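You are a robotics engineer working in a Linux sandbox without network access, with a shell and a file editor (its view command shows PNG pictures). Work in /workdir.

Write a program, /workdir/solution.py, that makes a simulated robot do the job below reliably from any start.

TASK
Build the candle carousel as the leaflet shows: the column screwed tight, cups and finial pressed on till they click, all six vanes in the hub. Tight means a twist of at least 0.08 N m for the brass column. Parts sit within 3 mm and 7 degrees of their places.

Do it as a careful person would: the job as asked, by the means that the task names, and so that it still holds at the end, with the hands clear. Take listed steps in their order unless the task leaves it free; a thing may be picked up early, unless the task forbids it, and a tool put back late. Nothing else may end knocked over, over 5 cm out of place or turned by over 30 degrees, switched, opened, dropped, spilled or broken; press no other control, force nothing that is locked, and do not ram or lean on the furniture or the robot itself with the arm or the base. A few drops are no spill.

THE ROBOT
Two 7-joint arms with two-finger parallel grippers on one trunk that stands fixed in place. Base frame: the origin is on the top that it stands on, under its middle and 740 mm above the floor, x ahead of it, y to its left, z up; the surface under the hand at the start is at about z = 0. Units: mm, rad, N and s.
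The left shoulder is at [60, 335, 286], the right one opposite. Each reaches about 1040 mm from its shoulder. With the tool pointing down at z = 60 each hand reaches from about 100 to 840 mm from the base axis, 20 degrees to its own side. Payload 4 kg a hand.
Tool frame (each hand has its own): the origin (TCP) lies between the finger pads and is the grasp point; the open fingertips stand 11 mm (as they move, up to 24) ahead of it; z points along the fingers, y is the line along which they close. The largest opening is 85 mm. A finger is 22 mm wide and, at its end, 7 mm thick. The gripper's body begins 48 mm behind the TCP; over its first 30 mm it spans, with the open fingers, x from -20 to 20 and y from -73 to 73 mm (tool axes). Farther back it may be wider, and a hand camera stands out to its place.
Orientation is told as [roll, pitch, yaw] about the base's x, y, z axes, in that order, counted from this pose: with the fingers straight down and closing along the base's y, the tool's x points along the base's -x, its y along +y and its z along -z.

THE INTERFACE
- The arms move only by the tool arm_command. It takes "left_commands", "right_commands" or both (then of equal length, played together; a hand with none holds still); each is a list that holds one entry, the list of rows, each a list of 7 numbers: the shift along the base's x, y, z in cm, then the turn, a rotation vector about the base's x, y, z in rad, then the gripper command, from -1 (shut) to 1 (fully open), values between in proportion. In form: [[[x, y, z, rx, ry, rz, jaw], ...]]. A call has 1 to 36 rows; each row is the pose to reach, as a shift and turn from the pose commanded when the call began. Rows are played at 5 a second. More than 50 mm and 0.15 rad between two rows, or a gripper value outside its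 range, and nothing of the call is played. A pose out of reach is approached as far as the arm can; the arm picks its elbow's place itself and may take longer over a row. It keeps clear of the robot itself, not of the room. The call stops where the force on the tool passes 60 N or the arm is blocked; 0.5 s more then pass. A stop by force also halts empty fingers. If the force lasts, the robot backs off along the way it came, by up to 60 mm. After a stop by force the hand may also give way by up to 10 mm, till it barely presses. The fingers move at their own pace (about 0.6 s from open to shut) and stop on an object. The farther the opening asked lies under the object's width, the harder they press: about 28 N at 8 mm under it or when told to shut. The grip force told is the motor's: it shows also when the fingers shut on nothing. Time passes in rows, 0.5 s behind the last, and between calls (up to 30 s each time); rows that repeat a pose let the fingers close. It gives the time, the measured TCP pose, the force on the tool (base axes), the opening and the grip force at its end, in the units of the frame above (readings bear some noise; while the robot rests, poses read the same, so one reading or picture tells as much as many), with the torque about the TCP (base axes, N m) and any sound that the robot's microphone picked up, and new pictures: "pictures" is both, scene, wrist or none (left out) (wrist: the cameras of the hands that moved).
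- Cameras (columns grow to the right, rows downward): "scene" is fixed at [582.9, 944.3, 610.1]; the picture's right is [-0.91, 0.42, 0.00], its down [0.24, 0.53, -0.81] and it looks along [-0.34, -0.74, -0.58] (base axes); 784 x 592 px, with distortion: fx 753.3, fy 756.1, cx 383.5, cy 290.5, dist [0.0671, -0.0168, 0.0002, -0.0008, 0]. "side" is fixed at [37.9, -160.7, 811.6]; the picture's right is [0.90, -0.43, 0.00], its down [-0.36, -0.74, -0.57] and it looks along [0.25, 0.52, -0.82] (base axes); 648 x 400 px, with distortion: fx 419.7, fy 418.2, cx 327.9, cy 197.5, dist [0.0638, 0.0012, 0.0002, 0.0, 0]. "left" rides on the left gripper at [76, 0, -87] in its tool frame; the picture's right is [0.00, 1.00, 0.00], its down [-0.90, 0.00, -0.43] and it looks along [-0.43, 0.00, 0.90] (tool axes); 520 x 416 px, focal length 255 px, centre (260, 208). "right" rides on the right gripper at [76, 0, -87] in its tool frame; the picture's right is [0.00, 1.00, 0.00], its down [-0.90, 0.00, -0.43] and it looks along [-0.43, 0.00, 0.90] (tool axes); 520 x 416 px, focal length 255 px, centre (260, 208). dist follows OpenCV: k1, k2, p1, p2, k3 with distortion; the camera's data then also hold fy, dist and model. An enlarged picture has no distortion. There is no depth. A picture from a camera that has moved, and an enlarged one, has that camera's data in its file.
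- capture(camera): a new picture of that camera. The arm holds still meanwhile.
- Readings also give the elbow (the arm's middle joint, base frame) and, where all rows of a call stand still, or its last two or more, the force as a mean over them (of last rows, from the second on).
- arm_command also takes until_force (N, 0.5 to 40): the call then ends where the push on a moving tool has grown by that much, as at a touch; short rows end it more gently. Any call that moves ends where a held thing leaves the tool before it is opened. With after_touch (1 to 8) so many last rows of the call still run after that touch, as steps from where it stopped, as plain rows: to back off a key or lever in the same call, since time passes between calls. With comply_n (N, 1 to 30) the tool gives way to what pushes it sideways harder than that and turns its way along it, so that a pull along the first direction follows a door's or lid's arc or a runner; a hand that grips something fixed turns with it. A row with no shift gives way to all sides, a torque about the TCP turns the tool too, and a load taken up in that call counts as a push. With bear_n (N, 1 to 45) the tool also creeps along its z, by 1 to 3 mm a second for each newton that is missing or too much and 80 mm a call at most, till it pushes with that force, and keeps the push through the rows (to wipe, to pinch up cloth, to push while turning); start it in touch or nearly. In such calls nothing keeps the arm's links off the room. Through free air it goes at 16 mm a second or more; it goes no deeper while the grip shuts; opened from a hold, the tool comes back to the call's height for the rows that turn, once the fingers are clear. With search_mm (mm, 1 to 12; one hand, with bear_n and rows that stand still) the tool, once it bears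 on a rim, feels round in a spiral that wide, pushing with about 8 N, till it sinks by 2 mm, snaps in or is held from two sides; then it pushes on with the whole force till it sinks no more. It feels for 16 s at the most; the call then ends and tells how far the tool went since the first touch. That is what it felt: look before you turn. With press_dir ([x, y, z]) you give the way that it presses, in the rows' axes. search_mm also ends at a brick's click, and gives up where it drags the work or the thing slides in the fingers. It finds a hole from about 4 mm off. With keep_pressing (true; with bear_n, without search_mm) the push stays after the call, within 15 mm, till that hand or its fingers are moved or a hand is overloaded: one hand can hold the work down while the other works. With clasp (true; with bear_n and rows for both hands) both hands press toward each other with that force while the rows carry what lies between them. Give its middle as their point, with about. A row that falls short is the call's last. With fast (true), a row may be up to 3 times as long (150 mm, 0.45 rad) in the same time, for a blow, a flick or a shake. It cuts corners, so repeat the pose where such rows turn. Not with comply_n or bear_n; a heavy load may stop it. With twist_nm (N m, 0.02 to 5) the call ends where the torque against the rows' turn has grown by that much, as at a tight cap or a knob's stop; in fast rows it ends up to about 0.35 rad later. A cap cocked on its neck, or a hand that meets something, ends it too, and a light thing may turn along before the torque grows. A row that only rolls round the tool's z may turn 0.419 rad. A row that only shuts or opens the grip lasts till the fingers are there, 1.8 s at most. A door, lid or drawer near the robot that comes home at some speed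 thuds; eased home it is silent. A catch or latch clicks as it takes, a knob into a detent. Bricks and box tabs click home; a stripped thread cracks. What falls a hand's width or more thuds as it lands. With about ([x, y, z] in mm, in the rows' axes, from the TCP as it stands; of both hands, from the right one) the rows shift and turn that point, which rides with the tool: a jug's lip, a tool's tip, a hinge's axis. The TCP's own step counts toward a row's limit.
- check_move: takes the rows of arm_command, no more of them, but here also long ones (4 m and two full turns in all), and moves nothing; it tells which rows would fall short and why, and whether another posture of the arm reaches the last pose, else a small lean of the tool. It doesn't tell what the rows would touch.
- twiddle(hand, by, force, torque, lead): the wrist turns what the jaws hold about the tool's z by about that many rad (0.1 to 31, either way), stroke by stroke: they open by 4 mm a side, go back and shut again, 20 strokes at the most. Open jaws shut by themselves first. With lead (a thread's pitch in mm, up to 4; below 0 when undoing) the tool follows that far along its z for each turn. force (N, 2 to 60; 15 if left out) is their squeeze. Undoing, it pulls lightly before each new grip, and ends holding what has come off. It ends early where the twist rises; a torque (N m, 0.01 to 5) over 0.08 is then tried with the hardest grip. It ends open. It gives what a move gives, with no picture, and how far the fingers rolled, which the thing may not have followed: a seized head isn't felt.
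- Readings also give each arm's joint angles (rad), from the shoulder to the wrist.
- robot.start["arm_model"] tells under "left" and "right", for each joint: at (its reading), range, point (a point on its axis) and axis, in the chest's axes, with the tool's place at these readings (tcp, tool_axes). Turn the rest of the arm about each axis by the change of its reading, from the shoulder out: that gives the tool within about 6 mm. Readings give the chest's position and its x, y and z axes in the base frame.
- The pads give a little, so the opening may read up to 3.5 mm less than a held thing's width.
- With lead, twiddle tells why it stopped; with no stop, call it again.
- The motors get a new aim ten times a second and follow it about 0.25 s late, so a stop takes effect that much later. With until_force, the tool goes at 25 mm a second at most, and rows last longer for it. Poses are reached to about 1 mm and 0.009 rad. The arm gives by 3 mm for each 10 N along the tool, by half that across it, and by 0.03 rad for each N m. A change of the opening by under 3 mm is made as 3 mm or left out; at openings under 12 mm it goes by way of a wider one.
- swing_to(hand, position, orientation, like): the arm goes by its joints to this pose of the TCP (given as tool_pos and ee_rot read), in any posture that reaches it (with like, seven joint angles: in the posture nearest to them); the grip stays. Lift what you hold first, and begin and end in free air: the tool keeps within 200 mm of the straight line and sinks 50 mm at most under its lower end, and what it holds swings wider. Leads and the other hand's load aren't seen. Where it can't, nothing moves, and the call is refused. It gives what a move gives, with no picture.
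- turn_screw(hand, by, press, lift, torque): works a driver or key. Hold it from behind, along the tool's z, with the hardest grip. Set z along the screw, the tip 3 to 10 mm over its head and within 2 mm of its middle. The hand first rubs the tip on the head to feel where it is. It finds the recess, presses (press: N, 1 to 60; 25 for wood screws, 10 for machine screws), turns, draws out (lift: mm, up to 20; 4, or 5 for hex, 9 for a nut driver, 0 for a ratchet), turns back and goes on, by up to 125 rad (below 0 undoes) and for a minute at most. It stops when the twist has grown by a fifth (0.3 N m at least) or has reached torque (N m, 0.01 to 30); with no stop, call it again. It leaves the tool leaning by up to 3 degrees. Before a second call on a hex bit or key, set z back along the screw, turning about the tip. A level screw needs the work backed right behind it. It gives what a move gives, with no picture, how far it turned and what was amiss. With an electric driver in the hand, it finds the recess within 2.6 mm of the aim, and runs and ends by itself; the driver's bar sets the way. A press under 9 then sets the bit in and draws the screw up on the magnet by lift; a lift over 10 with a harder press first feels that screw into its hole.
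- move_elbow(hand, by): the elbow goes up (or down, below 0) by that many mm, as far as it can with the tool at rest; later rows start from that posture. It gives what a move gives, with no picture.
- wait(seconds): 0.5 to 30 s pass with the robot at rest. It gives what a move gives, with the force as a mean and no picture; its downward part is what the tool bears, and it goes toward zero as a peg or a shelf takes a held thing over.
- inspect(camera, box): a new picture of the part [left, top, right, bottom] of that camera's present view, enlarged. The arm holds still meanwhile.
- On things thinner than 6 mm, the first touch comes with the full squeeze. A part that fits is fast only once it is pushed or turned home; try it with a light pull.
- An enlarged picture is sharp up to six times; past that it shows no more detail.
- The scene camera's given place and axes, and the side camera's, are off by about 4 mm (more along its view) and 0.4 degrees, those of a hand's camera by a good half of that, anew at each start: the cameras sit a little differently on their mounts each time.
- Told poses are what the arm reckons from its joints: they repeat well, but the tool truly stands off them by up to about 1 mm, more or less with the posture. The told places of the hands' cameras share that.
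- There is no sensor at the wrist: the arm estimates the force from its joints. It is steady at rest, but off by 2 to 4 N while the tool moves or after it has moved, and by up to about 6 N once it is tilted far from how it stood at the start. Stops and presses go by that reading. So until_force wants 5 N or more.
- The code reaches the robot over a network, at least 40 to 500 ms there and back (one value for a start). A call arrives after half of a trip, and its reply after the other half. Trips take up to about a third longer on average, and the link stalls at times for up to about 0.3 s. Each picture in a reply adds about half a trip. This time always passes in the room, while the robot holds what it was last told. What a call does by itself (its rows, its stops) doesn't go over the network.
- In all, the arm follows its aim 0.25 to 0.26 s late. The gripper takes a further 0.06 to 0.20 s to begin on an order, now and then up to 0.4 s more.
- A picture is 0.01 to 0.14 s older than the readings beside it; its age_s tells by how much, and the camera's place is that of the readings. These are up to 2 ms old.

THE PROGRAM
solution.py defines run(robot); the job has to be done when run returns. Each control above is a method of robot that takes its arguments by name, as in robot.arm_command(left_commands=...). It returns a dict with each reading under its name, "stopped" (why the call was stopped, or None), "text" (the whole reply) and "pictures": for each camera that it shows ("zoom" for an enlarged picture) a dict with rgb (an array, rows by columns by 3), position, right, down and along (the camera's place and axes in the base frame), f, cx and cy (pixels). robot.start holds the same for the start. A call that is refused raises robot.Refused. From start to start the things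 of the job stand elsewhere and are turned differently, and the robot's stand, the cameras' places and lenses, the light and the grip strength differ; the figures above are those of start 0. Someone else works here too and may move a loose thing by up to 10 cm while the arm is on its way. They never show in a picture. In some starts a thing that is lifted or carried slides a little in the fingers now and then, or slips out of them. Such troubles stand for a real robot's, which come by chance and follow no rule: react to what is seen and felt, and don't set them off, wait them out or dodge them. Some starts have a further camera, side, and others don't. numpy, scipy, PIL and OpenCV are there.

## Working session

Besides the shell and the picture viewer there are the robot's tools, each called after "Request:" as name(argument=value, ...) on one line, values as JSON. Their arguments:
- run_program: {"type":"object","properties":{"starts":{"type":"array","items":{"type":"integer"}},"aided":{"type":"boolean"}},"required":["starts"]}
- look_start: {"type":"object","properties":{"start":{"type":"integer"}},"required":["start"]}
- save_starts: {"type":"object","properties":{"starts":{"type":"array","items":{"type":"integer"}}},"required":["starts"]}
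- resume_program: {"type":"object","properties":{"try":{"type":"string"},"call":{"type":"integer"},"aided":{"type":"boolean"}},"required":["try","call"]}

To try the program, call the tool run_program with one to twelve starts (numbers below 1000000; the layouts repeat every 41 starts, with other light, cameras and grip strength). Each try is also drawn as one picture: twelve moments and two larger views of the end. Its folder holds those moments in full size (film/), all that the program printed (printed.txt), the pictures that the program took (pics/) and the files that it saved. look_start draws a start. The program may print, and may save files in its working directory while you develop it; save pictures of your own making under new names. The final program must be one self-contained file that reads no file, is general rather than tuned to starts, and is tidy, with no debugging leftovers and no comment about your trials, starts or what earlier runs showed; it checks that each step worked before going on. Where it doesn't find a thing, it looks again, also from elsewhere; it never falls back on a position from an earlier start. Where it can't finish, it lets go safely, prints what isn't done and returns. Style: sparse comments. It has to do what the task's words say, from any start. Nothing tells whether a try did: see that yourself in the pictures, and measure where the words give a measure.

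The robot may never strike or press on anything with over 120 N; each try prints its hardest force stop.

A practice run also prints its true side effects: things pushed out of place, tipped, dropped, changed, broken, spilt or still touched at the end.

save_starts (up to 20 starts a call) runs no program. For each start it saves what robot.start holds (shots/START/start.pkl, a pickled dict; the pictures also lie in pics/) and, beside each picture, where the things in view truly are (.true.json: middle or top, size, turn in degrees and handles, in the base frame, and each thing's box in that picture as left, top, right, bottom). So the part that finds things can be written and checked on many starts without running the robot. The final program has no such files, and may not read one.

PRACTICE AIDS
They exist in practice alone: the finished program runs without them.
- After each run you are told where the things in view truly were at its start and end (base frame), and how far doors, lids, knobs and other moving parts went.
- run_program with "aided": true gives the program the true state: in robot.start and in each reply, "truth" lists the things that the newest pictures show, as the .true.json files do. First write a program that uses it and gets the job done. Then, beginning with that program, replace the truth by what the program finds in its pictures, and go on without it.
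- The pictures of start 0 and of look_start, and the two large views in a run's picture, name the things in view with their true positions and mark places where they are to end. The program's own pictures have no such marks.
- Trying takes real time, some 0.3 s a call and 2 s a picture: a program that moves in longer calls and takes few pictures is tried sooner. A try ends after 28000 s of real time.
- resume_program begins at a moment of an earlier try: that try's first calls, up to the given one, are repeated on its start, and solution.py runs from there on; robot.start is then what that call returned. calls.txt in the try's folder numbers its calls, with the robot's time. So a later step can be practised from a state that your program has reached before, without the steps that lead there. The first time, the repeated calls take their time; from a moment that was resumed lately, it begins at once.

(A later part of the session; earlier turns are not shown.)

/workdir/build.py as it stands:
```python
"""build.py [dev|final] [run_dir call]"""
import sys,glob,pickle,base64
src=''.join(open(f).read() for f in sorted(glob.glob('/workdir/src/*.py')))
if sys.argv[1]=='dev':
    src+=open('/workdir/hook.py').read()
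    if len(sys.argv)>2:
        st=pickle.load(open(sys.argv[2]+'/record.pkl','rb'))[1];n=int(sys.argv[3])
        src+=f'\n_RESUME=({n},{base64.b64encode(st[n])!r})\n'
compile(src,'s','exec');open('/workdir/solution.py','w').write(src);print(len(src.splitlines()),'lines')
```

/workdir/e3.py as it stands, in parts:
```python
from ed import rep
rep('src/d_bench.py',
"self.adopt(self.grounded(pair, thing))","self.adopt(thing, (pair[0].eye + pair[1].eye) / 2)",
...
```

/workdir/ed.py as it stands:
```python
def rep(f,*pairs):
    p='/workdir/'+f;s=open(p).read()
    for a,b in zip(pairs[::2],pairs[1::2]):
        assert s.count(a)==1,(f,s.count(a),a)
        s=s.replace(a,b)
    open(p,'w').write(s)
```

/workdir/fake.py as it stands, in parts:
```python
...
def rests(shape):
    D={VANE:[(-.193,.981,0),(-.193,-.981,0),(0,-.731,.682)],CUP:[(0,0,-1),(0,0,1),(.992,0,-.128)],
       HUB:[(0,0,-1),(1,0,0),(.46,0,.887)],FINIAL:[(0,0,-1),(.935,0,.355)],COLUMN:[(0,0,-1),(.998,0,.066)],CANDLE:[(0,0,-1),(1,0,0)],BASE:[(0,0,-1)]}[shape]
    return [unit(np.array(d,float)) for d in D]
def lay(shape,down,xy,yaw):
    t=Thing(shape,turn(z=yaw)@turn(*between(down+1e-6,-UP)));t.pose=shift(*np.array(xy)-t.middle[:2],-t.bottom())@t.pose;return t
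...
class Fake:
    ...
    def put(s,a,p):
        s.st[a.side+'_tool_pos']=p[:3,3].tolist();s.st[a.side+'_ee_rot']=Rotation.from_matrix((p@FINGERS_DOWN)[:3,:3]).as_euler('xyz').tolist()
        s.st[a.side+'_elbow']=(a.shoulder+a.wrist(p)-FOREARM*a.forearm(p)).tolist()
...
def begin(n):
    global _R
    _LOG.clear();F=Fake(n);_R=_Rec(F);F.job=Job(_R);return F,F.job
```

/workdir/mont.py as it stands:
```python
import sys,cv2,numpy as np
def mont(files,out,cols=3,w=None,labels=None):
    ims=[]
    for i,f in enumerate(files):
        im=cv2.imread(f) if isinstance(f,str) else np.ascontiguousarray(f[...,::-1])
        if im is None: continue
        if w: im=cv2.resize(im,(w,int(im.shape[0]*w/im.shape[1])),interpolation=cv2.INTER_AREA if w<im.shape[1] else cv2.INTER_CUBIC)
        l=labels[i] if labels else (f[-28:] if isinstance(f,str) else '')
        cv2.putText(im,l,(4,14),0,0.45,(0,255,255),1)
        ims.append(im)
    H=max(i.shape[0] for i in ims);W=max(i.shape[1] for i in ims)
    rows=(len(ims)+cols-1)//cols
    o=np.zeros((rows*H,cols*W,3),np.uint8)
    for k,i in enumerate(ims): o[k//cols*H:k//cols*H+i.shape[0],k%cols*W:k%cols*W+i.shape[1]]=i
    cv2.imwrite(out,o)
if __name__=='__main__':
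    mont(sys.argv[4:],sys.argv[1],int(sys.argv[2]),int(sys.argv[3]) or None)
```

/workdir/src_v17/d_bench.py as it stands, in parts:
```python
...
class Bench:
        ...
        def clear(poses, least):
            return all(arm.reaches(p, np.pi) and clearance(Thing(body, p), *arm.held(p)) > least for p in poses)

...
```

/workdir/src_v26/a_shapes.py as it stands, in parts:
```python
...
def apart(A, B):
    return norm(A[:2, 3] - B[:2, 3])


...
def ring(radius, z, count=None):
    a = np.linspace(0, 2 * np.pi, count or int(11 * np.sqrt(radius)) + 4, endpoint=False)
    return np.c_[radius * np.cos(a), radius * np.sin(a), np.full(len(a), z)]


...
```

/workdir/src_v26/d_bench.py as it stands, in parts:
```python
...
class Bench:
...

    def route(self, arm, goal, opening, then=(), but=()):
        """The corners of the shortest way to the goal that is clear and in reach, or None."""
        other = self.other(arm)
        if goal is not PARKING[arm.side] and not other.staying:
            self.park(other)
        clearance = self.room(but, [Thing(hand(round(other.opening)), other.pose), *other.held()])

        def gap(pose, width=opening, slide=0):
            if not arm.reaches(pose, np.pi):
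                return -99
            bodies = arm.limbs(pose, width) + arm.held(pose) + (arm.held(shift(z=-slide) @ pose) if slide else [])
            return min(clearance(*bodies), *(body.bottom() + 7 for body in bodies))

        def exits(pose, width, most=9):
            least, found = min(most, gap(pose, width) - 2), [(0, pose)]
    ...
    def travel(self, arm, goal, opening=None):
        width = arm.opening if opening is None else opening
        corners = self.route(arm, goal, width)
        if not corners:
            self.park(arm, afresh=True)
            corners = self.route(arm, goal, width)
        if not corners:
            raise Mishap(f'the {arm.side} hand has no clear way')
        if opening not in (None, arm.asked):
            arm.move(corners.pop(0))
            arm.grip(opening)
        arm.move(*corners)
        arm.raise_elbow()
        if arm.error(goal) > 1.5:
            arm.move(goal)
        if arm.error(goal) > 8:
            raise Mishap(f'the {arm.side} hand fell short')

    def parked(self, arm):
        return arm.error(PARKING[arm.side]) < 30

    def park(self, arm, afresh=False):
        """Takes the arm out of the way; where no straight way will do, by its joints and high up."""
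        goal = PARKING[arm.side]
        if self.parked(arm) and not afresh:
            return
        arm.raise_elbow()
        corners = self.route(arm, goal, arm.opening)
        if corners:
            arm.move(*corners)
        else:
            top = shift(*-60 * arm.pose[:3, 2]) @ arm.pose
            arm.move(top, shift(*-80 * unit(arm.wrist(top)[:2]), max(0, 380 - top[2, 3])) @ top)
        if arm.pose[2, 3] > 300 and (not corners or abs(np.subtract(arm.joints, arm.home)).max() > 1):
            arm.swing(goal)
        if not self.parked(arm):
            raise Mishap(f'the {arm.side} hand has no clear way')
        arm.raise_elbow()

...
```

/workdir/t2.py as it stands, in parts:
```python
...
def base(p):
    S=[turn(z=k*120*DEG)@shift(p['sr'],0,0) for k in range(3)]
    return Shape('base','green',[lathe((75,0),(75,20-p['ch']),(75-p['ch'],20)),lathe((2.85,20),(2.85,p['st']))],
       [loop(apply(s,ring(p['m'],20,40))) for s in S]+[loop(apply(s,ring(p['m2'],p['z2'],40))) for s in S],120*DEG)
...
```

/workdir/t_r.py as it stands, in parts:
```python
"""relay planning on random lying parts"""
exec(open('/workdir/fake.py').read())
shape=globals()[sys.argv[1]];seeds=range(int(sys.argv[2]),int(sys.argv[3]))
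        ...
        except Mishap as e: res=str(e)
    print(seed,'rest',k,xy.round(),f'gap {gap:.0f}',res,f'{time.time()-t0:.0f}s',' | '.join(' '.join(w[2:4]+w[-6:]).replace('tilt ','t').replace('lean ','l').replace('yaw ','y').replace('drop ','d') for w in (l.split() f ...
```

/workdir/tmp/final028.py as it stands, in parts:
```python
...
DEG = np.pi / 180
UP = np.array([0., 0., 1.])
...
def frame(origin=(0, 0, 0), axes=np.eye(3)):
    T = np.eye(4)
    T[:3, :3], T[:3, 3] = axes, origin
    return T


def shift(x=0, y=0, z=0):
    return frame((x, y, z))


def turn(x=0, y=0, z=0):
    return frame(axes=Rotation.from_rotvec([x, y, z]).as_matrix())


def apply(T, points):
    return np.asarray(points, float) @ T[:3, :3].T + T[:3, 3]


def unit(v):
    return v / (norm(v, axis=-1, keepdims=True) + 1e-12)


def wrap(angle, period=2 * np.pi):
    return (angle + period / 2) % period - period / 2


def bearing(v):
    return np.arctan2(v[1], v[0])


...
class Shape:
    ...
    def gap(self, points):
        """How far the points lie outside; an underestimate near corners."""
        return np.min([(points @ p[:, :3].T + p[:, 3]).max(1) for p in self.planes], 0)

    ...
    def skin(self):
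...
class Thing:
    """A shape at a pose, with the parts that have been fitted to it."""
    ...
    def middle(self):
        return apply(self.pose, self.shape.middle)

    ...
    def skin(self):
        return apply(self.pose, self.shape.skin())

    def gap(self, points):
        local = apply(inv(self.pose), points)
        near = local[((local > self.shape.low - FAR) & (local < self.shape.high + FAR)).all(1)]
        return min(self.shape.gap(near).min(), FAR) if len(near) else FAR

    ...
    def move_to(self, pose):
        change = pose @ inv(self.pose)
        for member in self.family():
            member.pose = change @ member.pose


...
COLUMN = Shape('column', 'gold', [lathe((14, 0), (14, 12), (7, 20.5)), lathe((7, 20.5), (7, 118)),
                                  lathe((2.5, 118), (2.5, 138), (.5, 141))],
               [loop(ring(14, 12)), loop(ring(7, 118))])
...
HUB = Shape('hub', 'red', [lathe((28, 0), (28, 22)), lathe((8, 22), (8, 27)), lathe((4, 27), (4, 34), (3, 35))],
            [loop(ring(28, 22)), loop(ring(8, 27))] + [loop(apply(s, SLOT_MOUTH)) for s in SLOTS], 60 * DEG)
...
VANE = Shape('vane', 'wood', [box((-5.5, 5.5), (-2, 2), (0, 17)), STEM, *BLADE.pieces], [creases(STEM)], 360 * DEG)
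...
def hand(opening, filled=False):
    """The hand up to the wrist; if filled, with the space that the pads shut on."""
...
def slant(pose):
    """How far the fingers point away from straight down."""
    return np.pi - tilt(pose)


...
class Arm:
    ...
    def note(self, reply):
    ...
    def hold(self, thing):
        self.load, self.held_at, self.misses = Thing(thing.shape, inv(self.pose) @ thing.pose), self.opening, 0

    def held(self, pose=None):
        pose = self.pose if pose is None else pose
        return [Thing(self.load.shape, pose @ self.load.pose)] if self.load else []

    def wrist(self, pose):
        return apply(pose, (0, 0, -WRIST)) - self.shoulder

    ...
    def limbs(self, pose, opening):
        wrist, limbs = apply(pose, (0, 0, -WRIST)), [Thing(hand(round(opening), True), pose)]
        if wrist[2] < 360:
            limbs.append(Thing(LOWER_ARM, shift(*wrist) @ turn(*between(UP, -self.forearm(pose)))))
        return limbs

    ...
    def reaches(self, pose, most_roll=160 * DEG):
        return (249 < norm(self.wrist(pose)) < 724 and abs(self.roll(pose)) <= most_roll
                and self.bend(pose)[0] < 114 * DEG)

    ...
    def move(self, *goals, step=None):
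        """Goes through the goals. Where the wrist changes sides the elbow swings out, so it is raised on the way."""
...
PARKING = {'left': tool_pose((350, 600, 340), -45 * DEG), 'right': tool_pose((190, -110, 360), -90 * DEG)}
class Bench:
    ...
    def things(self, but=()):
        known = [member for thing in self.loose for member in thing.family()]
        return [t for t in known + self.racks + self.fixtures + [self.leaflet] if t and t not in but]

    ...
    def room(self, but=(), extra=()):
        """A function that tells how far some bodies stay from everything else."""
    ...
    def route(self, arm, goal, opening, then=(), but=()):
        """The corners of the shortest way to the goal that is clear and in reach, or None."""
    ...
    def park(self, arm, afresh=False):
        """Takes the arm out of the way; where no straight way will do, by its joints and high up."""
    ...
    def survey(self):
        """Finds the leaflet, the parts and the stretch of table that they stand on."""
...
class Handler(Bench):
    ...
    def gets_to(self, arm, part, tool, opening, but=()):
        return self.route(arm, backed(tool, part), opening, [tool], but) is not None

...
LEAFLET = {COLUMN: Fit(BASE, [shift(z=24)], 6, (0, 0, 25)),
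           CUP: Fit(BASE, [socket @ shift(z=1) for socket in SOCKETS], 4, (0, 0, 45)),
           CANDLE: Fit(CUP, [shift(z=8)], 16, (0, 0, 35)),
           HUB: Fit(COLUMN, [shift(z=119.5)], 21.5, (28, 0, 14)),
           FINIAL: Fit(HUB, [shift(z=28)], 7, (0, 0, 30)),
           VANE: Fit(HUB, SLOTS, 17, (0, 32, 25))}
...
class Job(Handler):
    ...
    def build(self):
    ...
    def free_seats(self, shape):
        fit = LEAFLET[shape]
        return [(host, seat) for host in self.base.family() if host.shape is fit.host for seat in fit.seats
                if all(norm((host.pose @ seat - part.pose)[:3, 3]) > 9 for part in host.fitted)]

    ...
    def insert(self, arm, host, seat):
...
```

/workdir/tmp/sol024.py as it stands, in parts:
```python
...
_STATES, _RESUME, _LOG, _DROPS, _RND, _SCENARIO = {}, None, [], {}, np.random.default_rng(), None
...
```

View /workdir/runs/028_start411/film.png

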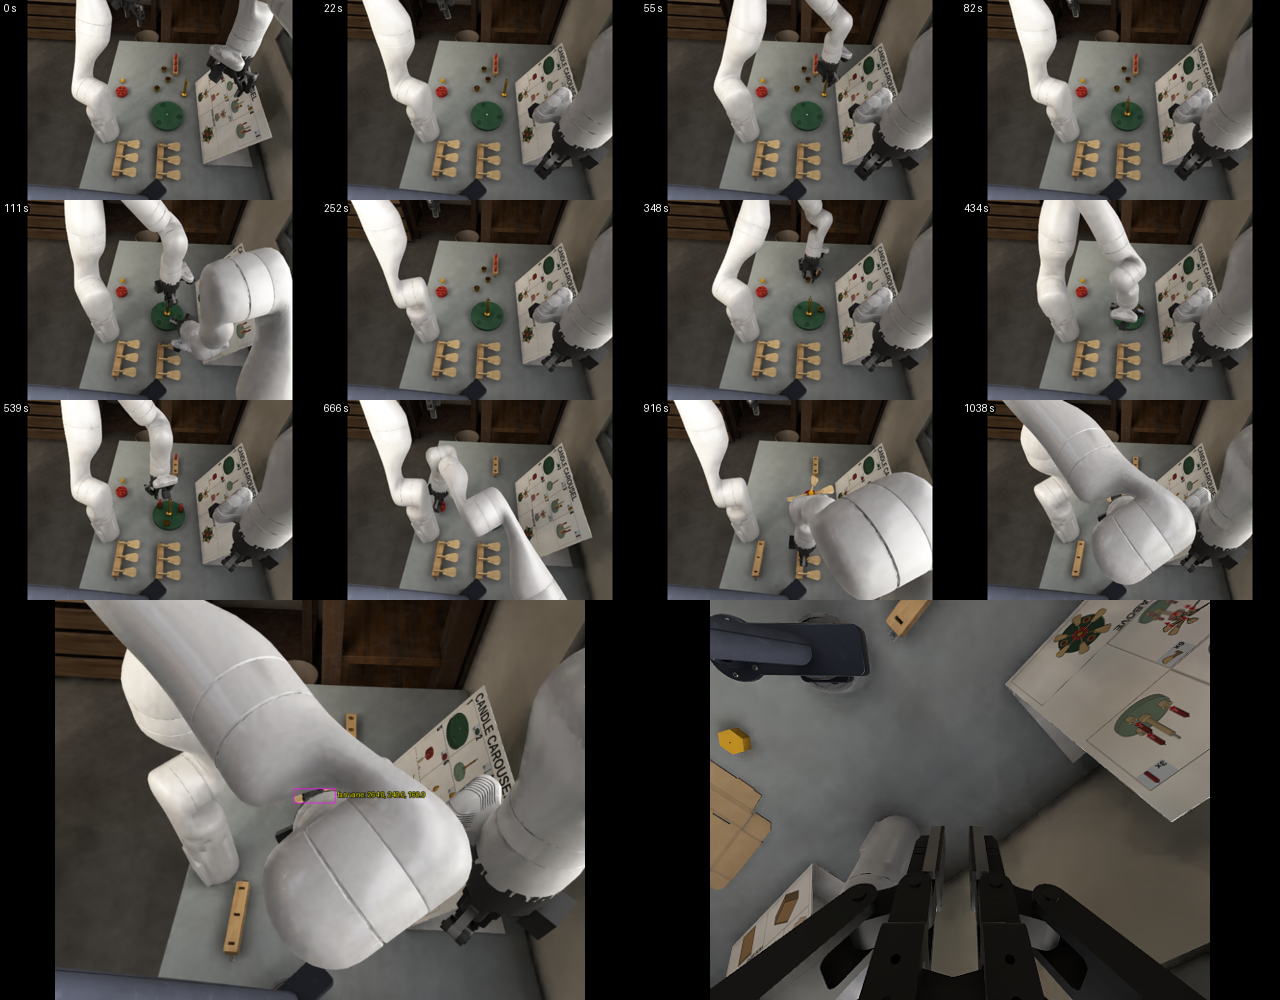

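```bash
cd /workdir; ls runs/028_start411; tail -75 runs/028_start411/calls.txt | cut -c1-260 | awk 'NR<60'
```

```text
calls.txt
film
film.png
pics
printed.txt
solution.py
592 923.4 s arm_command
593 923.9 s check_move
594 925.4 s arm_command
595 925.6 s check_move
596 925.8 s check_move
597 927.3 s arm_command
598 928.9 s arm_command
599 934.4 s arm_command
600 934.5 s inspect
601 935.0 s check_move
602 935.3 s check_move
603 937.1 s arm_command
604 937.3 s capture
605 937.8 s inspect
606 938.5 s check_move
607 938.6 s check_move
608 938.8 s inspect
609 939.0 s inspect
610 939.3 s check_move
611 940.8 s arm_command
612 940.9 s capture
613 941.2 s inspect
614 941.5 s check_move
615 942.9 s arm_command
616 943.1 s inspect
617 951.2 s check_move
618 951.4 s check_move
619 951.7 s check_move
620 953.1 s arm_command
621 958.4 s arm_command
622 959.6 s arm_command
623 959.8 s inspect
624 961.0 s arm_command
625 962.1 s arm_command
626 963.2 s arm_command
627 964.3 s arm_command
628 966.8 s arm_command
629 967.8 s arm_command
630 969.0 s arm_command
631 970.1 s arm_command
632 971.1 s arm_command
633 972.4 s arm_command
634 973.0 s check_move
635 979.9 s arm_command
636 980.0 s inspect
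637 980.3 s inspect
638 982.3 s arm_command
639 984.3 s arm_command
640 985.4 s arm_command
641 986.4 s arm_command
642 987.5 s arm_command
643 988.5 s arm_command
644 992.2 s arm_command
645 997.9 s arm_command
646 999.3 s arm_command
647 1000.6 s arm_command
648 1000.7 s inspect
649 1001.5 s check_move
650 1005.3 s arm_command
```

```bash
cd /workdir && tail -18 runs/028_start411/calls.txt | cut -c1-100; python build.py dev && echo "_MOST = 8" >> solution.py; grep -n "_DROPS\|_MOST" hook.py | head
```

```text
649 1001.5 s check_move
650 1005.3 s arm_command
651 1006.6 s check_move
652 1008.0 s check_move
653 1009.4 s arm_command
654 1010.5 s arm_command
655 1018.8 s arm_command
656 1020.6 s move_elbow
657 1020.8 s inspect
658 1022.0 s arm_command
659 1023.1 s arm_command
660 1024.1 s arm_command
661 1025.2 s arm_command
662 1027.7 s arm_command
663 1028.8 s arm_command
664 1029.8 s arm_command
665 1031.2 s arm_command
666 1038.2 s arm_command
2133 lines
6:_BAD, _MOST = [], 5
107:    if _DROPS.get(name) and _RND.random() < _DROPS[name][0]:
108:        _DROPS[name].pop(0)
162:        if len(_BAD) >= _MOST:
187:_STATES, _RESUME, _LOG, _DROPS, _RND, _SCENARIO = {}, None, [], {}, np.random.default_rng(), None
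201:        print(_tb.format_exc()[-500:] if len(_BAD) < _MOST else 'enough')
```

Request:
run_program(starts=[411], aided=true)

```text
start 411: the program ran to its end; ended at 917 s after 581 calls; force stops 0; side effects: none; picture: runs/029_start411/film.png
truly, at the start (base frame, mm): carousel base middle [304.0, 220.0, 15.0], turned -144.0 degrees; chime candle middle [587.0, 453.0, 36.0], turned -135.0 degrees; chime candle middle [555.0, 421.0, 36.0], turned -135.0 degrees; chime candle middle [523.0, 389.0, 36.0], turned -135.0 degrees; fan hub middle [228.0, 469.0, 18.0], turned -106.0 degrees; fan vane middle [89.0, 215.0, 24.0], turned -45.0 degrees; fan vane middle [51.0, 176.0, 24.0], turned -45.0 degrees; fan vane middle [12.0, 137.0, 24.0], turned -45.0 degrees; fan vane middle [206.0, 98.0, 24.0], turned -45.0 degrees; fan vane middle [167.0, 59.0, 24.0], turned -45.0 degrees; fan vane middle [128.0, 20.0, 24.0], turned -45.0 degrees; brass column middle [454.0, 255.0, 71.0], turned -149.0 degrees; brass cup middle [454.0, 373.0, 12.0], turned -141.0 degrees; brass cup middle [371.0, 367.0, 12.0], turned -154.0 degrees; brass cup middle [488.0, 441.0, 12.0], turned -120.0 degrees; flame finial middle [275.0, 525.0, 16.0], turned -170.0 degrees
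truly, at the end (base frame, mm): carousel base middle [314.0, 215.0, 15.0], turned -114.0 degrees; chime candle middle [269.0, 182.0, 54.0], turned -140.0 degrees; chime candle middle [308.0, 271.0, 54.0], turned 160.0 degrees; chime candle middle [365.0, 193.0, 54.0], turned 40.0 degrees; fan hub middle [314.0, 216.0, 157.0], turned -142.0 degrees; fan vane middle [366.0, 195.0, 161.0], turned -22.0 degrees; fan vane middle [262.0, 236.0, 162.0], turned 158.0 degrees; fan vane middle [358.0, 250.0, 160.0], turned 38.0 degrees; fan vane middle [270.0, 181.0, 163.0], turned -142.0 degrees; fan vane middle [306.0, 271.0, 161.0], turned 98.0 degrees; fan vane middle [322.0, 161.0, 162.0], turned -82.0 degrees; brass column middle [314.0, 215.0, 91.0], turned -132.0 degrees; brass cup middle [308.0, 271.0, 27.0], turned -55.0 degrees; brass cup middle [365.0, 193.0, 27.0], turned 172.0 degrees; brass cup middle [269.0, 182.0, 27.0], turned 141.0 degrees; flame finial middle [314.0, 216.0, 182.0], turned 129.0 degrees
the cup is not where it was
the carousel is built
```

```bash
cd /workdir; ls runs/028_start411/pics | tail -30; python - <<'EOF'
import json,glob
import numpy as np
for f in sorted(glob.glob('/workdir/runs/028_start411/pics/*.json'))[-14:]:
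    d=json.load(open(f)); print(f.split('/')[-1], {k:(np.round(v,2).tolist() if not isinstance(v,(str,dict)) else v) for k,v in d.items() if k in('position','along','down','f','camera')})
EOF
cat runs/028_start411/printed.txt | head
```

```text
624_zoom.json
624_zoom.png
633_zoom.json
633_zoom.png
646_zoom.json
646_zoom.png
650_right.json
650_right.png
651_zoom.json
651_zoom.png
654_zoom.json
654_zoom.png
655_zoom.json
655_zoom.png
658_right.json
658_right.png
659_zoom.json
659_zoom.png
662_zoom.json
662_zoom.png
669_zoom.json
669_zoom.png
683_zoom.json
683_zoom.png
684_zoom.json
684_zoom.png
695_zoom.json
695_zoom.png
705_zoom.json
705_zoom.png
633_zoom.json {'position': [204.3, 20.8, 165.7], 'down': [-0.63, 0.63, 0.46], 'along': [-0.32, 0.33, -0.89], 'f': 589.8}
646_zoom.json {'position': [228.1, 300.6, 341.2], 'down': [0.64, -0.64, 0.43], 'along': [0.31, -0.3, -0.9], 'f': 446.8}
650_right.json {'position': [100.2, 155.2, 342.7], 'down': [0.64, -0.64, 0.43], 'along': [0.31, -0.3, -0.9], 'f': 255.2}
651_zoom.json {'position': [100.3, 155.5, 342.6], 'down': [0.64, -0.64, 0.43], 'along': [0.31, -0.3, -0.9], 'f': 1153.9}
654_zoom.json {'position': [100.3, 155.5, 342.6], 'down': [0.64, -0.64, 0.43], 'along': [0.31, -0.3, -0.9], 'f': 954.6}
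655_zoom.json {'position': [100.3, 155.5, 342.6], 'down': [0.64, -0.64, 0.43], 'along': [0.31, -0.3, -0.9], 'f': 990.3}
658_right.json {'position': [149.3, 68.4, 342.2], 'down': [0.64, -0.64, 0.43], 'along': [0.31, -0.3, -0.9], 'f': 255.2}
659_zoom.json {'position': [149.2, 68.6, 342.2], 'down': [0.64, -0.64, 0.43], 'along': [0.31, -0.3, -0.9], 'f': 816.6}
662_zoom.json {'position': [201.1, 155.3, 342.4], 'down': [0.64, -0.64, 0.43], 'along': [0.31, -0.3, -0.9], 'f': 845.2}
669_zoom.json {'position': [165.1, -18.6, 166.1], 'down': [-0.63, 0.63, 0.46], 'along': [-0.32, 0.33, -0.89], 'f': 592.4}
683_zoom.json {'position': [338.2, 326.9, 312.2], 'down': [0.08, -0.88, 0.46], 'along': [0.04, -0.46, -0.89], 'f': 798.2}
684_zoom.json {'position': [338.2, 326.9, 312.6], 'down': [0.08, -0.88, 0.46], 'along': [0.04, -0.46, -0.89], 'f': 460.7}
695_zoom.json {'position': [305.6, 319.5, 301.6], 'down': [0.08, -0.9, 0.43], 'along': [0.04, -0.43, -0.9], 'f': 580.1}
705_zoom.json {'position': [190.4, -42.2, 144.5], 'down': [-0.99, 0.09, 0.15], 'along': [-0.07, 0.59, -0.81], 'f': 663.5}
the cup slipped out of the fingers
the fingers did not get the hub
the vane slipped out of the fingers
the left hand has no clear way
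there is no free spot for the vane
there is no free spot for the vane
there is no free spot for the vane
there is no free spot for the vane
there is no free spot for the vane
there is no free spot for the vane
```

```bash
cd /workdir && P=runs/028_start411/pics; python mont.py tmp/m.png 4 380 $P/650_right.png $P/654_zoom.png $P/655_zoom.png $P/662_zoom.png $P/669_zoom.png $P/683_zoom.png $P/695_zoom.png $P/705_zoom.png; cat $P/705_zoom.json | head -c 900
```

```text
{"position": [190.4, -42.2, 144.5], "right": [-0.1568, -0.805, -0.5721], "down": [-0.9854, 0.0887, 0.1452], "along": [-0.0662, 0.5866, -0.8072], "f": 663.5, "cx": 239.2, "cy": 215.8, "age_s": 0.029}
```

View /workdir/tmp/m.png

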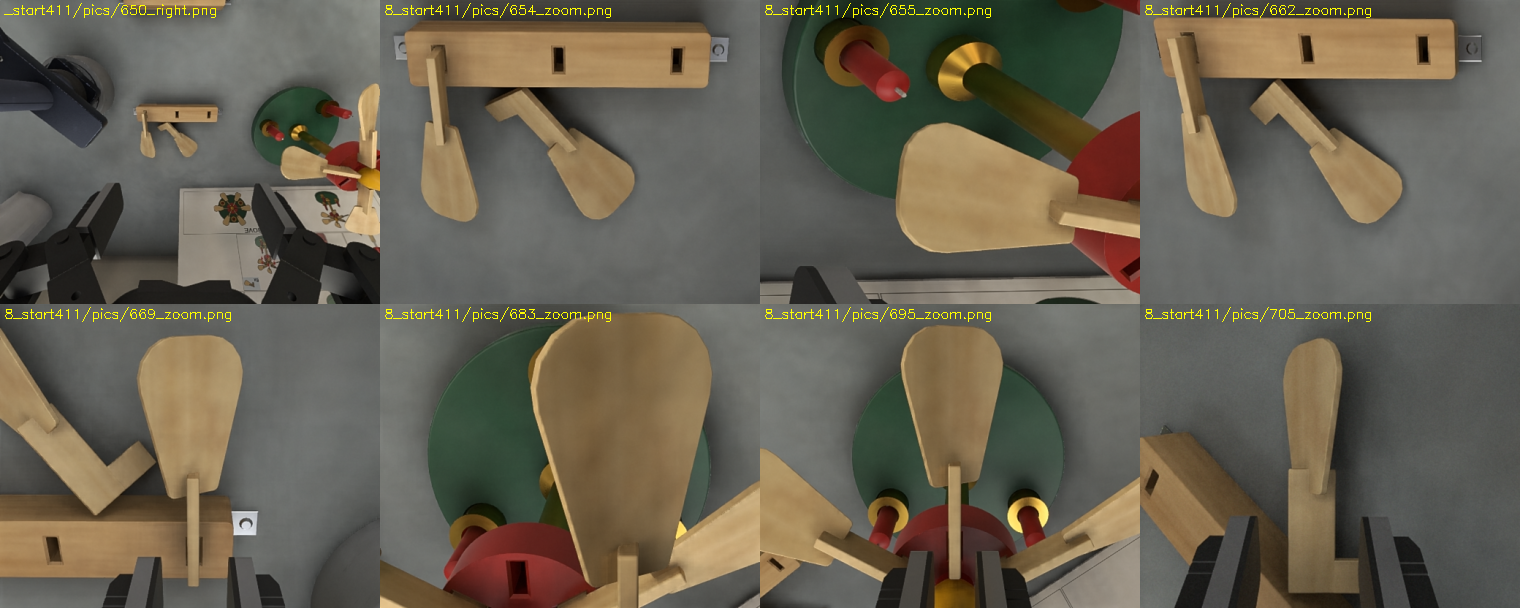

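```bash
cd /workdir && cat fake.py; grep -n "def hand" -A22 src/a_shapes.py
```

```text
"""kinematic stand-in for the robot, perception by truth: tests planning only"""
exec(open('/workdir/replay.py').read())
_OLD=Replay('017_start0');_s=_OLD.state(404);LEAF=_s.leaflet
if os.path.exists('/workdir/tmp/leaf0.npy'): LEAF=Thing(EASEL,np.load('/workdir/tmp/leaf0.npy'))
def rests(shape):
    D={VANE:[(-.193,.981,0),(-.193,-.981,0),(0,-.731,.682)],CUP:[(0,0,-1),(0,0,1),(.992,0,-.128)],
       HUB:[(0,0,-1),(1,0,0),(.46,0,.887)],FINIAL:[(0,0,-1),(.935,0,.355)],COLUMN:[(0,0,-1),(.998,0,.066)],CANDLE:[(0,0,-1),(1,0,0)],BASE:[(0,0,-1)]}[shape]
    return [unit(np.array(d,float)) for d in D]
def lay(shape,down,xy,yaw):
    t=Thing(shape,turn(z=yaw)@turn(*between(down+1e-6,-UP)));t.pose=shift(*np.array(xy)-t.middle[:2],-t.bottom())@t.pose;return t
def fall(t):
    d=-t.pose[2,:3];R=rests(t.shape)
    if t.shape is not VANE: R=[np.r_[unit(d[:2]+1e-6)*r[0],r[2]] for r in R]
    r=max(R,key=lambda r:r@d)
    if t.shape is HUB and d[2]<-.45: r=R[0]
    t=nudge(t,[0,0,0,*between(t.pose[:3,:3]@r,-UP)]);return nudge(t,[0,0,-t.bottom(),0,0,0])
class Fake:
    class Refused(Exception): pass
    def __init__(s,n):
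        s.start=pickle.load(open(f'/workdir/shots/{n}/start.pkl','rb'));s.world=start_truth(n);s.calls=0
        s.st={k:v for k,v in s.start.items() if k!='pictures'};s.st.update(pictures={},stopped=None,heard='snap',text='');s.width=0
    def poses(s,side,rows):
        a=getattr(s.job,side);return a,[shift(*np.array(r[:3])*10+a.pose[:3,3])@turn(*r[3:6])@frame(axes=a.pose[:3,:3]) for r in rows]
    def put(s,a,p):
        s.st[a.side+'_tool_pos']=p[:3,3].tolist();s.st[a.side+'_ee_rot']=Rotation.from_matrix((p@FINGERS_DOWN)[:3,:3]).as_euler('xyz').tolist()
        s.st[a.side+'_elbow']=(a.shoulder+a.wrist(p)-FOREARM*a.forearm(p)).tolist()
    def arm_command(s,**k):
        side='left' if 'left_commands' in k else 'right';rows=k[side+'_commands'][0];assert 0<len(rows)<=36
        R=np.array([[0]*7]+rows);assert norm(np.diff(R[:,:3],axis=0),axis=1).max()<5.01
        assert max((Rotation.from_rotvec(R[1:,3:6])*Rotation.from_rotvec(R[:-1,3:6]).inv()).magnitude())<.1501
        a,P=s.poses(side,rows);s.put(a,P[-1]);j=a.last_joint(P);s.st[side+'_joint angles']=a.joints[:6]+[float(np.clip(j[-1]*(-1 if side=='left' else 1),-3.0,3.0)) if len(j) else a.joints[6]];op=(rows[-1][6]+1)*42.5;s.st[side+'_opening']=op or s.width;s.st['clock']+=len(rows)/5+.7
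        return dict(s.st)
    def check_move(s,**k):
        side='left' if 'left_commands' in k else 'right';rows=k[side+'_commands'][0];assert len(rows)<=36,len(rows);a,P=s.poses(side,rows)
        return {'text':'every row is in reach' if all(a.reaches(p,175*DEG) for p in P) else 'short'}
    def swing_to(s,hand,position,orientation,like): s.put(getattr(s.job,hand),PARKING[hand]);s.st[hand+'_joint angles']=list(like);return dict(s.st)
    def move_elbow(s,**k): return dict(s.st)
    def twiddle(s,**k): return {**s.st,'stopped':'twist'}
def _take_in(s,arm,pic,shapes):
    w=_R.r.world
    for t in list(w):
        if t.shape in shapes:
            w.remove(t)
            if t.shape is BASE: s.base.move_to(t.pose);t=s.base
            if t.shape in RACKED and t.pose[2,3]>2 and tilt(t.pose)<.1:
                s.racks+=[rack(t.shape,o.pose[:3,3],t.pose[:3,3]) for o in s.loose if o.shape is t.shape and apart(o.pose,t.pose)<70]
            s.loose.append(t)
Bench.take_in=_take_in;Bench.find_strays=lambda *a:0;Bench.confirm=lambda *a,**k:True;Job.measure_load=lambda *a:0;Arm.calibrate=lambda s:0
Arm.look=lambda s,*a:s.picture(s.lens,s.pose);find_leaflet=lambda *a:LEAF;fill=lambda *a:1
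agreement=lambda *a:1;refine=lambda p,t,*a,**k:t;measure=lambda p,t,*a:(t.pose,1)
@_patch(Handler,'seize')
def _(old,s,arm,part,w): _R.r.width=w;old(s,arm,part,w)
@_patch(Handler,'set_down')
def _(old,s,*a):
    t=old(s,*a);_R.r.width=0
    if t.shape is not BASE: _R.r.world.append(fall(t))
    return t
@_patch(Job,'shove')
def _(old,s,part):
    ok=old(s,part)
    if ok: _R.r.world.append(Thing(part.shape,shift(*s.hint-part.middle)@part.pose));_LOG.append('PUT x shove x x x x x x x')
    return ok
@_patch(Job,'verify')
def _(old,s,*a): _R.r.width=0;old(s,*a)
def begin(n):
    global _R
    _LOG.clear();F=Fake(n);_R=_Rec(F);F.job=Job(_R);return F,F.job
281:def hand(opening, filled=False):
282-    """The hand up to the wrist; if filled, with the space that the pads shut on."""
283-    between_pads = [box((-11, 11), (-opening / 2 - 1, opening / 2 + 1), (-48, pad_tip(opening)))] * filled
284-    body = [box((-32, 32), (-50, 50), (-100, -72)), box((-56, 42), (-42, 42), (-150, -85)),
285-            box((40, 98), (-16, 16), (-120, -83)), box((-50, 80), (-50, 50), (-175, -145)),
286-            box((-55, 55), (-55, 55), (-330, -175))]
287-    return Shape('hand', None, fingers(opening).pieces + between_pads + body)
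```

```bash
cd /workdir && cat > t_v2.py <<'EOF'
"""one fallen vane, the other five fitted (or k racked); whole build loop offline"""
exec(open('/workdir/fake.py').read())
for seed in range(int(sys.argv[1]),int(sys.argv[2])):
    rnd=np.random.default_rng(seed);F,job=begin([1,0,2,3,5,7][seed%6])
    with contextlib.redirect_stdout(io.StringIO()):
        job.survey()
        job.base.move_to(shift(*((314,216) if seed%2==0 else (322,250)))@turn(z=6*DEG))
        spots=[t.middle for t in job.loose if t.shape is VANE]
        for sh in LEAFLET:
            while len(job.free_seats(sh))>(sh is VANE):
                fs=job.free_seats(sh);h,seat=fs[rnd.integers(len(fs))];t=[t for t in job.loose if t.shape is sh][0];job.loose.remove(t);t.pose=h.pose@seat@shift(z=-4*(sh is COLUMN))@turn(z=(sh is HUB)*(-85-6)*DEG);h.fitted.append(t);job.fast.append(t)
        job.loose=[t for t in job.loose if t.shape is not VANE]
        R=rests(VANE);cl=job.room();k=0
        if seed==0:
            for k in (0,1):
              for yaw in np.arange(360)*DEG:
                t=lay(VANE,R[k],(200,58),yaw)
                if abs(bearing(t.pose[:3,0])+5*DEG)<.01 and t.pose[1,2]>0: break
              else: continue
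              break
            xy=t.middle[:2]
        else:
          src=spots[rnd.integers(6)];k=rnd.integers(3) if rnd.random()<.3 else rnd.integers(2)
          while True:
            xy=src[:2]+rnd.random()**3*(job.base.middle[:2]-src[:2])+rnd.normal(0,25,2);t=lay(VANE,R[k],xy,rnd.random()*7)
            if cl(t)>1 and all(o.gap(t.skin())>1 for o in job.things()): break
        t.doubt=.2;job.loose.append(t);_LOG.clear();t0=time.time();gap=cl(t)
        job.look_over=lambda:None
        o=io.StringIO()
    with contextlib.redirect_stdout(o): job.build()
    out=[l for l in o.getvalue().split('\n') if l and l[0]!='[']
    print(seed,'rest',k,xy.round(),f'gap {gap:.0f}',f'{time.time()-t0:.0f}s',out[:3],out[-1:],' | '.join(' '.join(w[2:4]+w[-6:]).replace('tilt ','t').replace('lean ','l').replace('yaw ','y').replace('drop ','d') for w in (l.split() for l in _LOG if 'PICK' in l or 'PUT ' in l))[:200],flush=True)
EOF
timeout 200 python t_v2.py 0 1
```

```text
Traceback (most recent call last):
  File "/workdir/t_v2.py", line 30, in <module>
    with contextlib.redirect_stdout(o): job.build()
                                        ~~~~~~~~~^^
  File "/workdir/src/e_job.py", line 414, in build
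    if not self.advance():
           ~~~~~~~~~~~~^^
  File "/workdir/hook.py", line 54, in <lambda>
    old = getattr(cls, name); setattr(cls, name, lambda *a, **k: f(old, *a, **k))
                                                                 ~^^^^^^^^^^^^^^
  File "/workdir/hook.py", line 156, in _
    f = _io.BytesIO(); _P(f).dump(s); _STATES[_R.n] = _zlib.compress(f.getvalue())
                       ~~~~~~~~~~^^^
_pickle.PicklingError: Can't pickle <function <lambda> at 0x7f84329a56c0>: attribute lookup <lambda> on __main__ failed
```

```bash
cd /workdir && sed -i 's/        job.look_over=lambda:None/        Job.look_over=lambda s:None/' t_v2.py && timeout 200 python t_v2.py 0 1
```

```text
0 rest 0 [200.  58.] gap 4 4s ['the carousel is built'] ['the carousel is built'] PICK right t90 l7 y175
```

```bash
cd /workdir && python - <<'EOF'
s=open('t_v2.py').read()
s=s.replace("for k in (0,1):","for k in (2,):").replace(" and t.pose[1,2]>0: break",": break")
open('t_v2.py','w').write(s)
EOF
timeout 200 python t_v2.py 0 1; (timeout 400 python t_v2.py 1 20 > tmp/v2a.txt &  timeout 400 python t_v2.py 20 40 > tmp/v2b.txt; wait); cat tmp/v2a.txt tmp/v2b.txt | cut -c1-260
```

```text
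0 rest 2 [200.  58.] gap 4 4s ['the carousel is built'] ['the carousel is built'] shove x x x x x x x | PICK right t133 l7 y-95
1 rest 0 [ 77. 176.] gap 2 3s ['the carousel is built'] ['the carousel is built'] PICK right t90 l0 y-177
2 rest 1 [213.  84.] gap 15 4s ['the carousel is built'] ['the carousel is built'] PICK left t90 l0 y34
3 rest 1 [114. 203.] gap 4 3s ['the carousel is built'] ['the carousel is built'] PICK right t90 l15 y-75
4 rest 1 [214. 108.] gap 2 20s ['the carousel is built'] ['the carousel is built'] PICK left t90 l52 y95
5 rest 1 [108. 256.] gap 3 6s ['the carousel is built'] ['the carousel is built'] shove x x x x x x x | PICK left t90 l45 y71
6 rest 0 [247. 114.] gap 5 10s ['the carousel is built'] ['the carousel is built'] PICK left t90 l41 y161
7 rest 1 [189. 202.] gap 9 6s ['the hands could not meet', 'the carousel is built'] ['the carousel is built'] PICK right t90 l37 y-70 | PUT vane t90 d0.0 l0 | PICK right t90 l0 y-150
8 rest 1 [176.   8.] gap 15 6s ['the carousel is built'] ['the carousel is built'] PICK right t90 l7 y-23
9 rest 1 [225. 186.] gap 21 6s ['the hands could not meet', 'the carousel is built'] ['the carousel is built'] PICK right t90 l30 y-161 | PUT vane t120 d-0.0 l0 | PICK left t133 l37 y143
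10 rest 1 [174.  54.] gap 1 2s ['the carousel is built'] ['the carousel is built'] PICK right t90 l0 y-176
11 rest 1 [108. 169.] gap 21 3s ['the carousel is built'] ['the carousel is built'] PICK right t90 l0 y-43
12 rest 2 [ 30. 129.] gap 6 7s ['the carousel is built'] ['the carousel is built'] shove x x x x x x x | PICK left t133 l22 y100
13 rest 1 [209. 252.] gap 10 3s ['the carousel is built'] ['the carousel is built'] PICK right t90 l22 y-133
14 rest 0 [251. 106.] gap 8 9s ['the carousel is built'] ['the carousel is built'] PICK right t90 l22 y-128
15 rest 2 [231. 109.] gap 7 5s ['the carousel is built'] ['the carousel is built'] shove x x x x x x x | PICK left t133 l7 y120
16 rest 0 [246. 115.] gap 3 3s ['the carousel is built'] ['the carousel is built'] PICK right t90 l0 y-54
17 rest 1 [ 91. 187.] gap 12 5s ['the carousel is built'] ['the carousel is built'] PICK right t90 l0 y-179
18 rest 1 [204. 129.] gap 3 12s ['the hands could not meet', 'the carousel is built'] ['the carousel is built'] shove x x x x x x x | PICK right t90 l30 y25 | PUT vane t120 d-0.0 l0 | PICK right t133 l7 y-37
19 rest 1 [109. 199.] gap 5 3s ['the carousel is built'] ['the carousel is built'] PICK right t90 l0 y-179
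20 rest 0 [  2. 111.] gap 18 3s ['the carousel is built'] ['the carousel is built'] PICK right t90 l0 y-58
21 rest 0 [226. 109.] gap 6 3s ['the carousel is built'] ['the carousel is built'] PICK right t90 l0 y-82
22 rest 0 [ 66. 159.] gap 3 3s ['the carousel is built'] ['the carousel is built'] PICK right t90 l0 y-172
23 rest 0 [241.  81.] gap 3 5s ['the carousel is built'] ['the carousel is built'] PICK right t90 l0 y176
24 rest 1 [236. 123.] gap 10 4s ['the carousel is built'] ['the carousel is built'] PICK right t90 l7 y-49
25 rest 0 [157. 207.] gap 20 3s ['the carousel is built'] ['the carousel is built'] PICK right t90 l0 y-147
26 rest 1 [207.  75.] gap 17 3s ['the carousel is built'] ['the carousel is built'] PICK right t90 l0 y-20
27 rest 1 [119. -10.] gap 7 3s ['the carousel is built'] ['the carousel is built'] PICK right t90 l0 y-119
28 rest 0 [ 84. 224.] gap 2 5s ['the carousel is built'] ['the carousel is built'] PICK left t90 l46 y97
29 rest 1 [116. 201.] gap 8 3s ['the carousel is built'] ['the carousel is built'] PICK right t90 l15 y-55
30 rest 0 [219. 104.] gap 12 3s ['the carousel is built'] ['the carousel is built'] PICK right t90 l7 y-157
31 rest 0 [197.  37.] gap 20 2s ['the carousel is built'] ['the carousel is built'] PICK right t90 l0 y-22
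32 rest 1 [201.  53.] gap 5 2s ['the carousel is built'] ['the carousel is built'] PICK right t90 l0 y172
33 rest 1 [270. 129.] gap 7 3s ['the carousel is built'] ['the carousel is built'] PICK right t90 l0 y176
34 rest 0 [103. 144.] gap 20 4s ['the carousel is built'] ['the carousel is built'] PICK right t90 l0 y-91
35 rest 1 [ 73. 194.] gap 8 3s ['the carousel is built'] ['the carousel is built'] PICK right t90 l0 y130
36 rest 1 [163.  39.] gap 11 3s ['the carousel is built'] ['the carousel is built'] PICK left t90 l0 y166
37 rest 1 [172. 202.] gap 16 3s ['the carousel is built'] ['the carousel is built'] PICK right t90 l0 y-87
38 rest 1 [159.  36.] gap 9 3s ['the carousel is built'] ['the carousel is built'] PICK left t90 l0 y166
39 rest 1 [207. 105.] gap 8 3s ['the carousel is built'] ['the carousel is built'] PICK right t90 l0 y169
```

```bash
cd /workdir && cat > /tmp/q.py <<'EOF'
exec(open('/workdir/fake.py').read())
F,job=begin(1)
with contextlib.redirect_stdout(io.StringIO()):
    job.survey();job.base.move_to(shift(314,216)@turn(z=6*DEG))
    for sh in LEAFLET:
        while len(job.free_seats(sh))>(sh is VANE):
            fs=job.free_seats(sh);h,seat=fs[0] if sh is not VANE else max(fs,key=lambda p:abs(wrap(bearing((p[0].pose@p[1])[:3,0])+85*DEG)));t=[t for t in job.loose if t.shape is sh][0];job.loose.remove(t);t.pose=h.pose@seat@shift(z=-4*(sh is COLUMN))@turn(z=(sh is HUB)*(-85-6)*DEG);h.fitted.append(t);job.fast.append(t)
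    job.loose=[t for t in job.loose if t.shape is not VANE]
    job.park(job.left);job.park(job.right)
cam=np.array([190.4,-42.2,144.5]);r,d,a=map(np.array,([-0.1568,-0.805,-0.5721],[-0.9854,0.0887,0.1452],[-0.0662,0.5866,-0.8072]))
z=unit(.9*a-.43*d);x=unit(-.43*a-.9*d);back=frame(cam-76*x+87*z,np.c_[x,r,z])
print(back.round(2),slant(back)/DEG)
best=None
for k in range(3):
  for yaw in np.arange(360)*DEG:
    t=lay(VANE,rests(VANE)[k],(200,58),yaw)
    if abs(bearing(t.pose[:3,0])+4*DEG)<.01: print(k,t.pose[:3,2].round(2)); best=t if k==2 else best
t=best
tool=back@shift(z=(back[2,3]-19)/-z[2]);print(tool[:3,3])
t.pose=shift(*(apply(tool,(0,0,17))-apply(t.pose,(17,0,24.5)))*(1,1,0))@t.pose
print(t.middle)
arm=job.left
F.put(arm,tool);F.st['left_opening']=15;arm.note(dict(F.st));arm.hold(t);F.put(arm,shift(z=20)@tool);arm.note(dict(F.st))
for name,extra in (('with right',[Thing(hand(round(job.right.opening)),job.right.pose)]),('without',[])):
    cl=job.room((),extra)
    inward=unit(1.2*UP-unit(arm.wrist(arm.pose)*(1,1,0)))
    for way in UP,-z,inward:
        print(name,[round(cl(*arm.limbs(p,15),*arm.held(p))) if arm.reaches(p,np.pi) else -99 for p in (shift(*far*way)@arm.pose for far in (0,12,25,38,55,75,95,120,145,170,200,230))])
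print(job.route(arm,PARKING['left'],15))
job.loose.append(t)
arm.load=None;F.put(arm,PARKING['left']);arm.note(dict(F.st))
print(job.gets_to(arm,t,tool,27))
EOF
python /tmp/q.py
```

```text
[[  0.9  -0.2   0.4 152.4]
 [ -0.3  -0.8   0.5  25.8]
 [  0.2  -0.6  -0.8  59.2]
 [  0.    0.    0.    1. ]] 37.72664358759
0 [ 0.1  1.  -0. ]
1 [-0.1 -1.  -0. ]
2 [-0.1 -0.7 -0.7]
[171.   50.8  19. ]
[196.9  62.9  11.4]
with right [8, 13, 13, 13, 13, 8, 4, -2, -7, -12, -19, -22]
with right [8, 12, 18, 21, 21, 21, 21, 21, 10, 9, 11, 8]
with right [8, 9, 11, 12, 16, 21, 21, 21, 21, 6, 11, 21]
without [8, 13, 19, 21, 21, 21, 21, 21, 21, 21, 21, 21]
without [8, 12, 18, 21, 21, 21, 21, 21, 21, 21, 21, 21]
without [8, 9, 11, 12, 18, 21, 21, 21, 21, 6, 11, 21]
None
True
```

```bash
cd /workdir && grep -n "def ring" -A6 src/a_shapes.py; cat > /tmp/e.py <<'EOF'
import sys; sys.path.insert(0,'/workdir')
from ed import rep
rep('src/d_bench.py',
'''    def route(self, arm, goal, opening, then=(), but=()):
        """The corners of the shortest way to the goal that is clear and in reach, or None."""
        other = self.other(arm)
        if goal is not PARKING[arm.side] and not other.staying:
            self.park(other)
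        clearance = self.room(but, [Thing(hand(round(other.opening)), other.pose), *other.held()])
''','''    def room_beside(self, arm, but=()):
        return self.room(but, [Thing(hand(round(arm.opening)), arm.pose), *arm.held()])

    def route(self, arm, goal, opening, then=(), but=()):
        """The corners of the shortest way to the goal that is clear and in reach, or None."""
        other = self.other(arm)
        if goal is not PARKING[arm.side] and not other.staying:
            self.park(other)
        clearance = self.room_beside(other, but)
''',
'''    def parked(self, arm):
''','''    def escape(self, arm):
        """The corners of the roomiest way back, aside and up."""
        clearance, ways = self.room_beside(self.other(arm)), []
        for back, aside in product((20, 70, 120), [*ring(90, 70, 8), *ring(180, 110, 8)]):
            first = arm.pose @ shift(z=-back)
            second = shift(*aside * (1, 1, first[2, 3] < 300)) @ first
            ways.append([first, second, shift(z=max(0, 380 - second[2, 3])) @ second])

        def cost(way):
            poses = [p for a, b in zip([arm.pose, *way], way) for p in arm.way(a, b, 20)]
            gaps = np.array([clearance(*arm.limbs(p, arm.opening), *arm.held(p)) for p in poses])
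            beyond = sum(not arm.reaches(p, np.pi) for p in poses)
            return norm(np.minimum(gaps - 15, 0)) + 5 * beyond + apart(way[-1], PARKING[arm.side]) / 50
        return min(ways, key=cost)

    def parked(self, arm):
''',
'''        if corners:
            arm.move(*corners)
        else:
            top = shift(*-60 * arm.pose[:3, 2]) @ arm.pose
            arm.move(top, shift(*-80 * unit(arm.wrist(top)[:2]), max(0, 380 - top[2, 3])) @ top)
''','''        if not corners:
            arm.move(*self.escape(arm))
            corners = self.route(arm, goal, arm.opening)
        if corners:
            arm.move(*corners)
''')
EOF
python /tmp/e.py; python - <<'EOF'
s=open('/tmp/q.py').read()
s=s.split("print(job.route(arm,PARKING")[0]+'''
t0=time.time();w=job.escape(arm);print(time.time()-t0,[p[:3,3].round() for p in w])
cl=job.room_beside(job.right)
print([round(cl(*arm.limbs(p,15),*arm.held(p))) for a,b in zip([arm.pose,*w],w) for p in arm.way(a,b,20)])
keep=arm.pose
job.park(arm);print(job.parked(arm),_LOG[-3:])
top = shift(*-60 * keep[:3, 2]) @ keep;top=shift(*-80 * unit(arm.wrist(top)[:2]), max(0, 380 - top[2, 3])) @ top
F.put(arm,top);arm.note(dict(F.st));print(arm.pose[:3,3],arm.held()[0].middle)
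w=job.escape(arm);print([p[:3,3].round() for p in w])
print([round(cl(*arm.limbs(p,15),*arm.held(p))) for a,b in zip([arm.pose,*w],w) for p in arm.way(a,b,20)])
job.park(arm);print(job.parked(arm),_LOG[-3:])
'''
open('/tmp/q2.py','w').write(s)
EOF
python /tmp/q2.py | tail -12
```

```text
83:def ring(radius, z, count=None):
84-    a = np.linspace(0, 2 * np.pi, count or int(11 * np.sqrt(radius)) + 4, endpoint=False)
85-    return np.c_[radius * np.cos(a), radius * np.sin(a), np.full(len(a), z)]
86-
87-
88-def lathe(*profile):
89-    count = len(ring(max(r for r, _ in profile), 0))
with right [8, 12, 18, 21, 21, 21, 21, 21, 10, 9, 11, 8]
with right [8, 9, 11, 12, 16, 21, 21, 21, 21, 6, 11, 21]
without [8, 13, 19, 21, 21, 21, 21, 21, 21, 21, 21, 21]
without [8, 12, 18, 21, 21, 21, 21, 21, 21, 21, 21, 21]
without [8, 9, 11, 12, 18, 21, 21, 21, 21, 6, 11, 21]
1.5103442668914795 [array([145.,  16.,  94.]), array([145., 196., 204.]), array([145., 196., 380.])]
[15, 21, 21, 21, 21, 21, 21, 21, 21, 21, 21, 19, 17, 19, 21, 21, 21, 21, 21, 21, 21, 21, 21, 21]
True ['[14 18s] heard snap', '[15 23s] heard snap', '[17 29s] heard snap']
[153.2 101.2 380. ] [179.2 113.4 372.4]
[array([146.,  91., 396.]), array([146., 271., 396.]), array([146., 271., 396.])]
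[-10, -4, 10, 20, 21, 21, 21, 21, 21, 21, 21, 21]
True ['[17 29s] heard snap', '[18 33s] heard snap', '[20 39s] heard snap']
```

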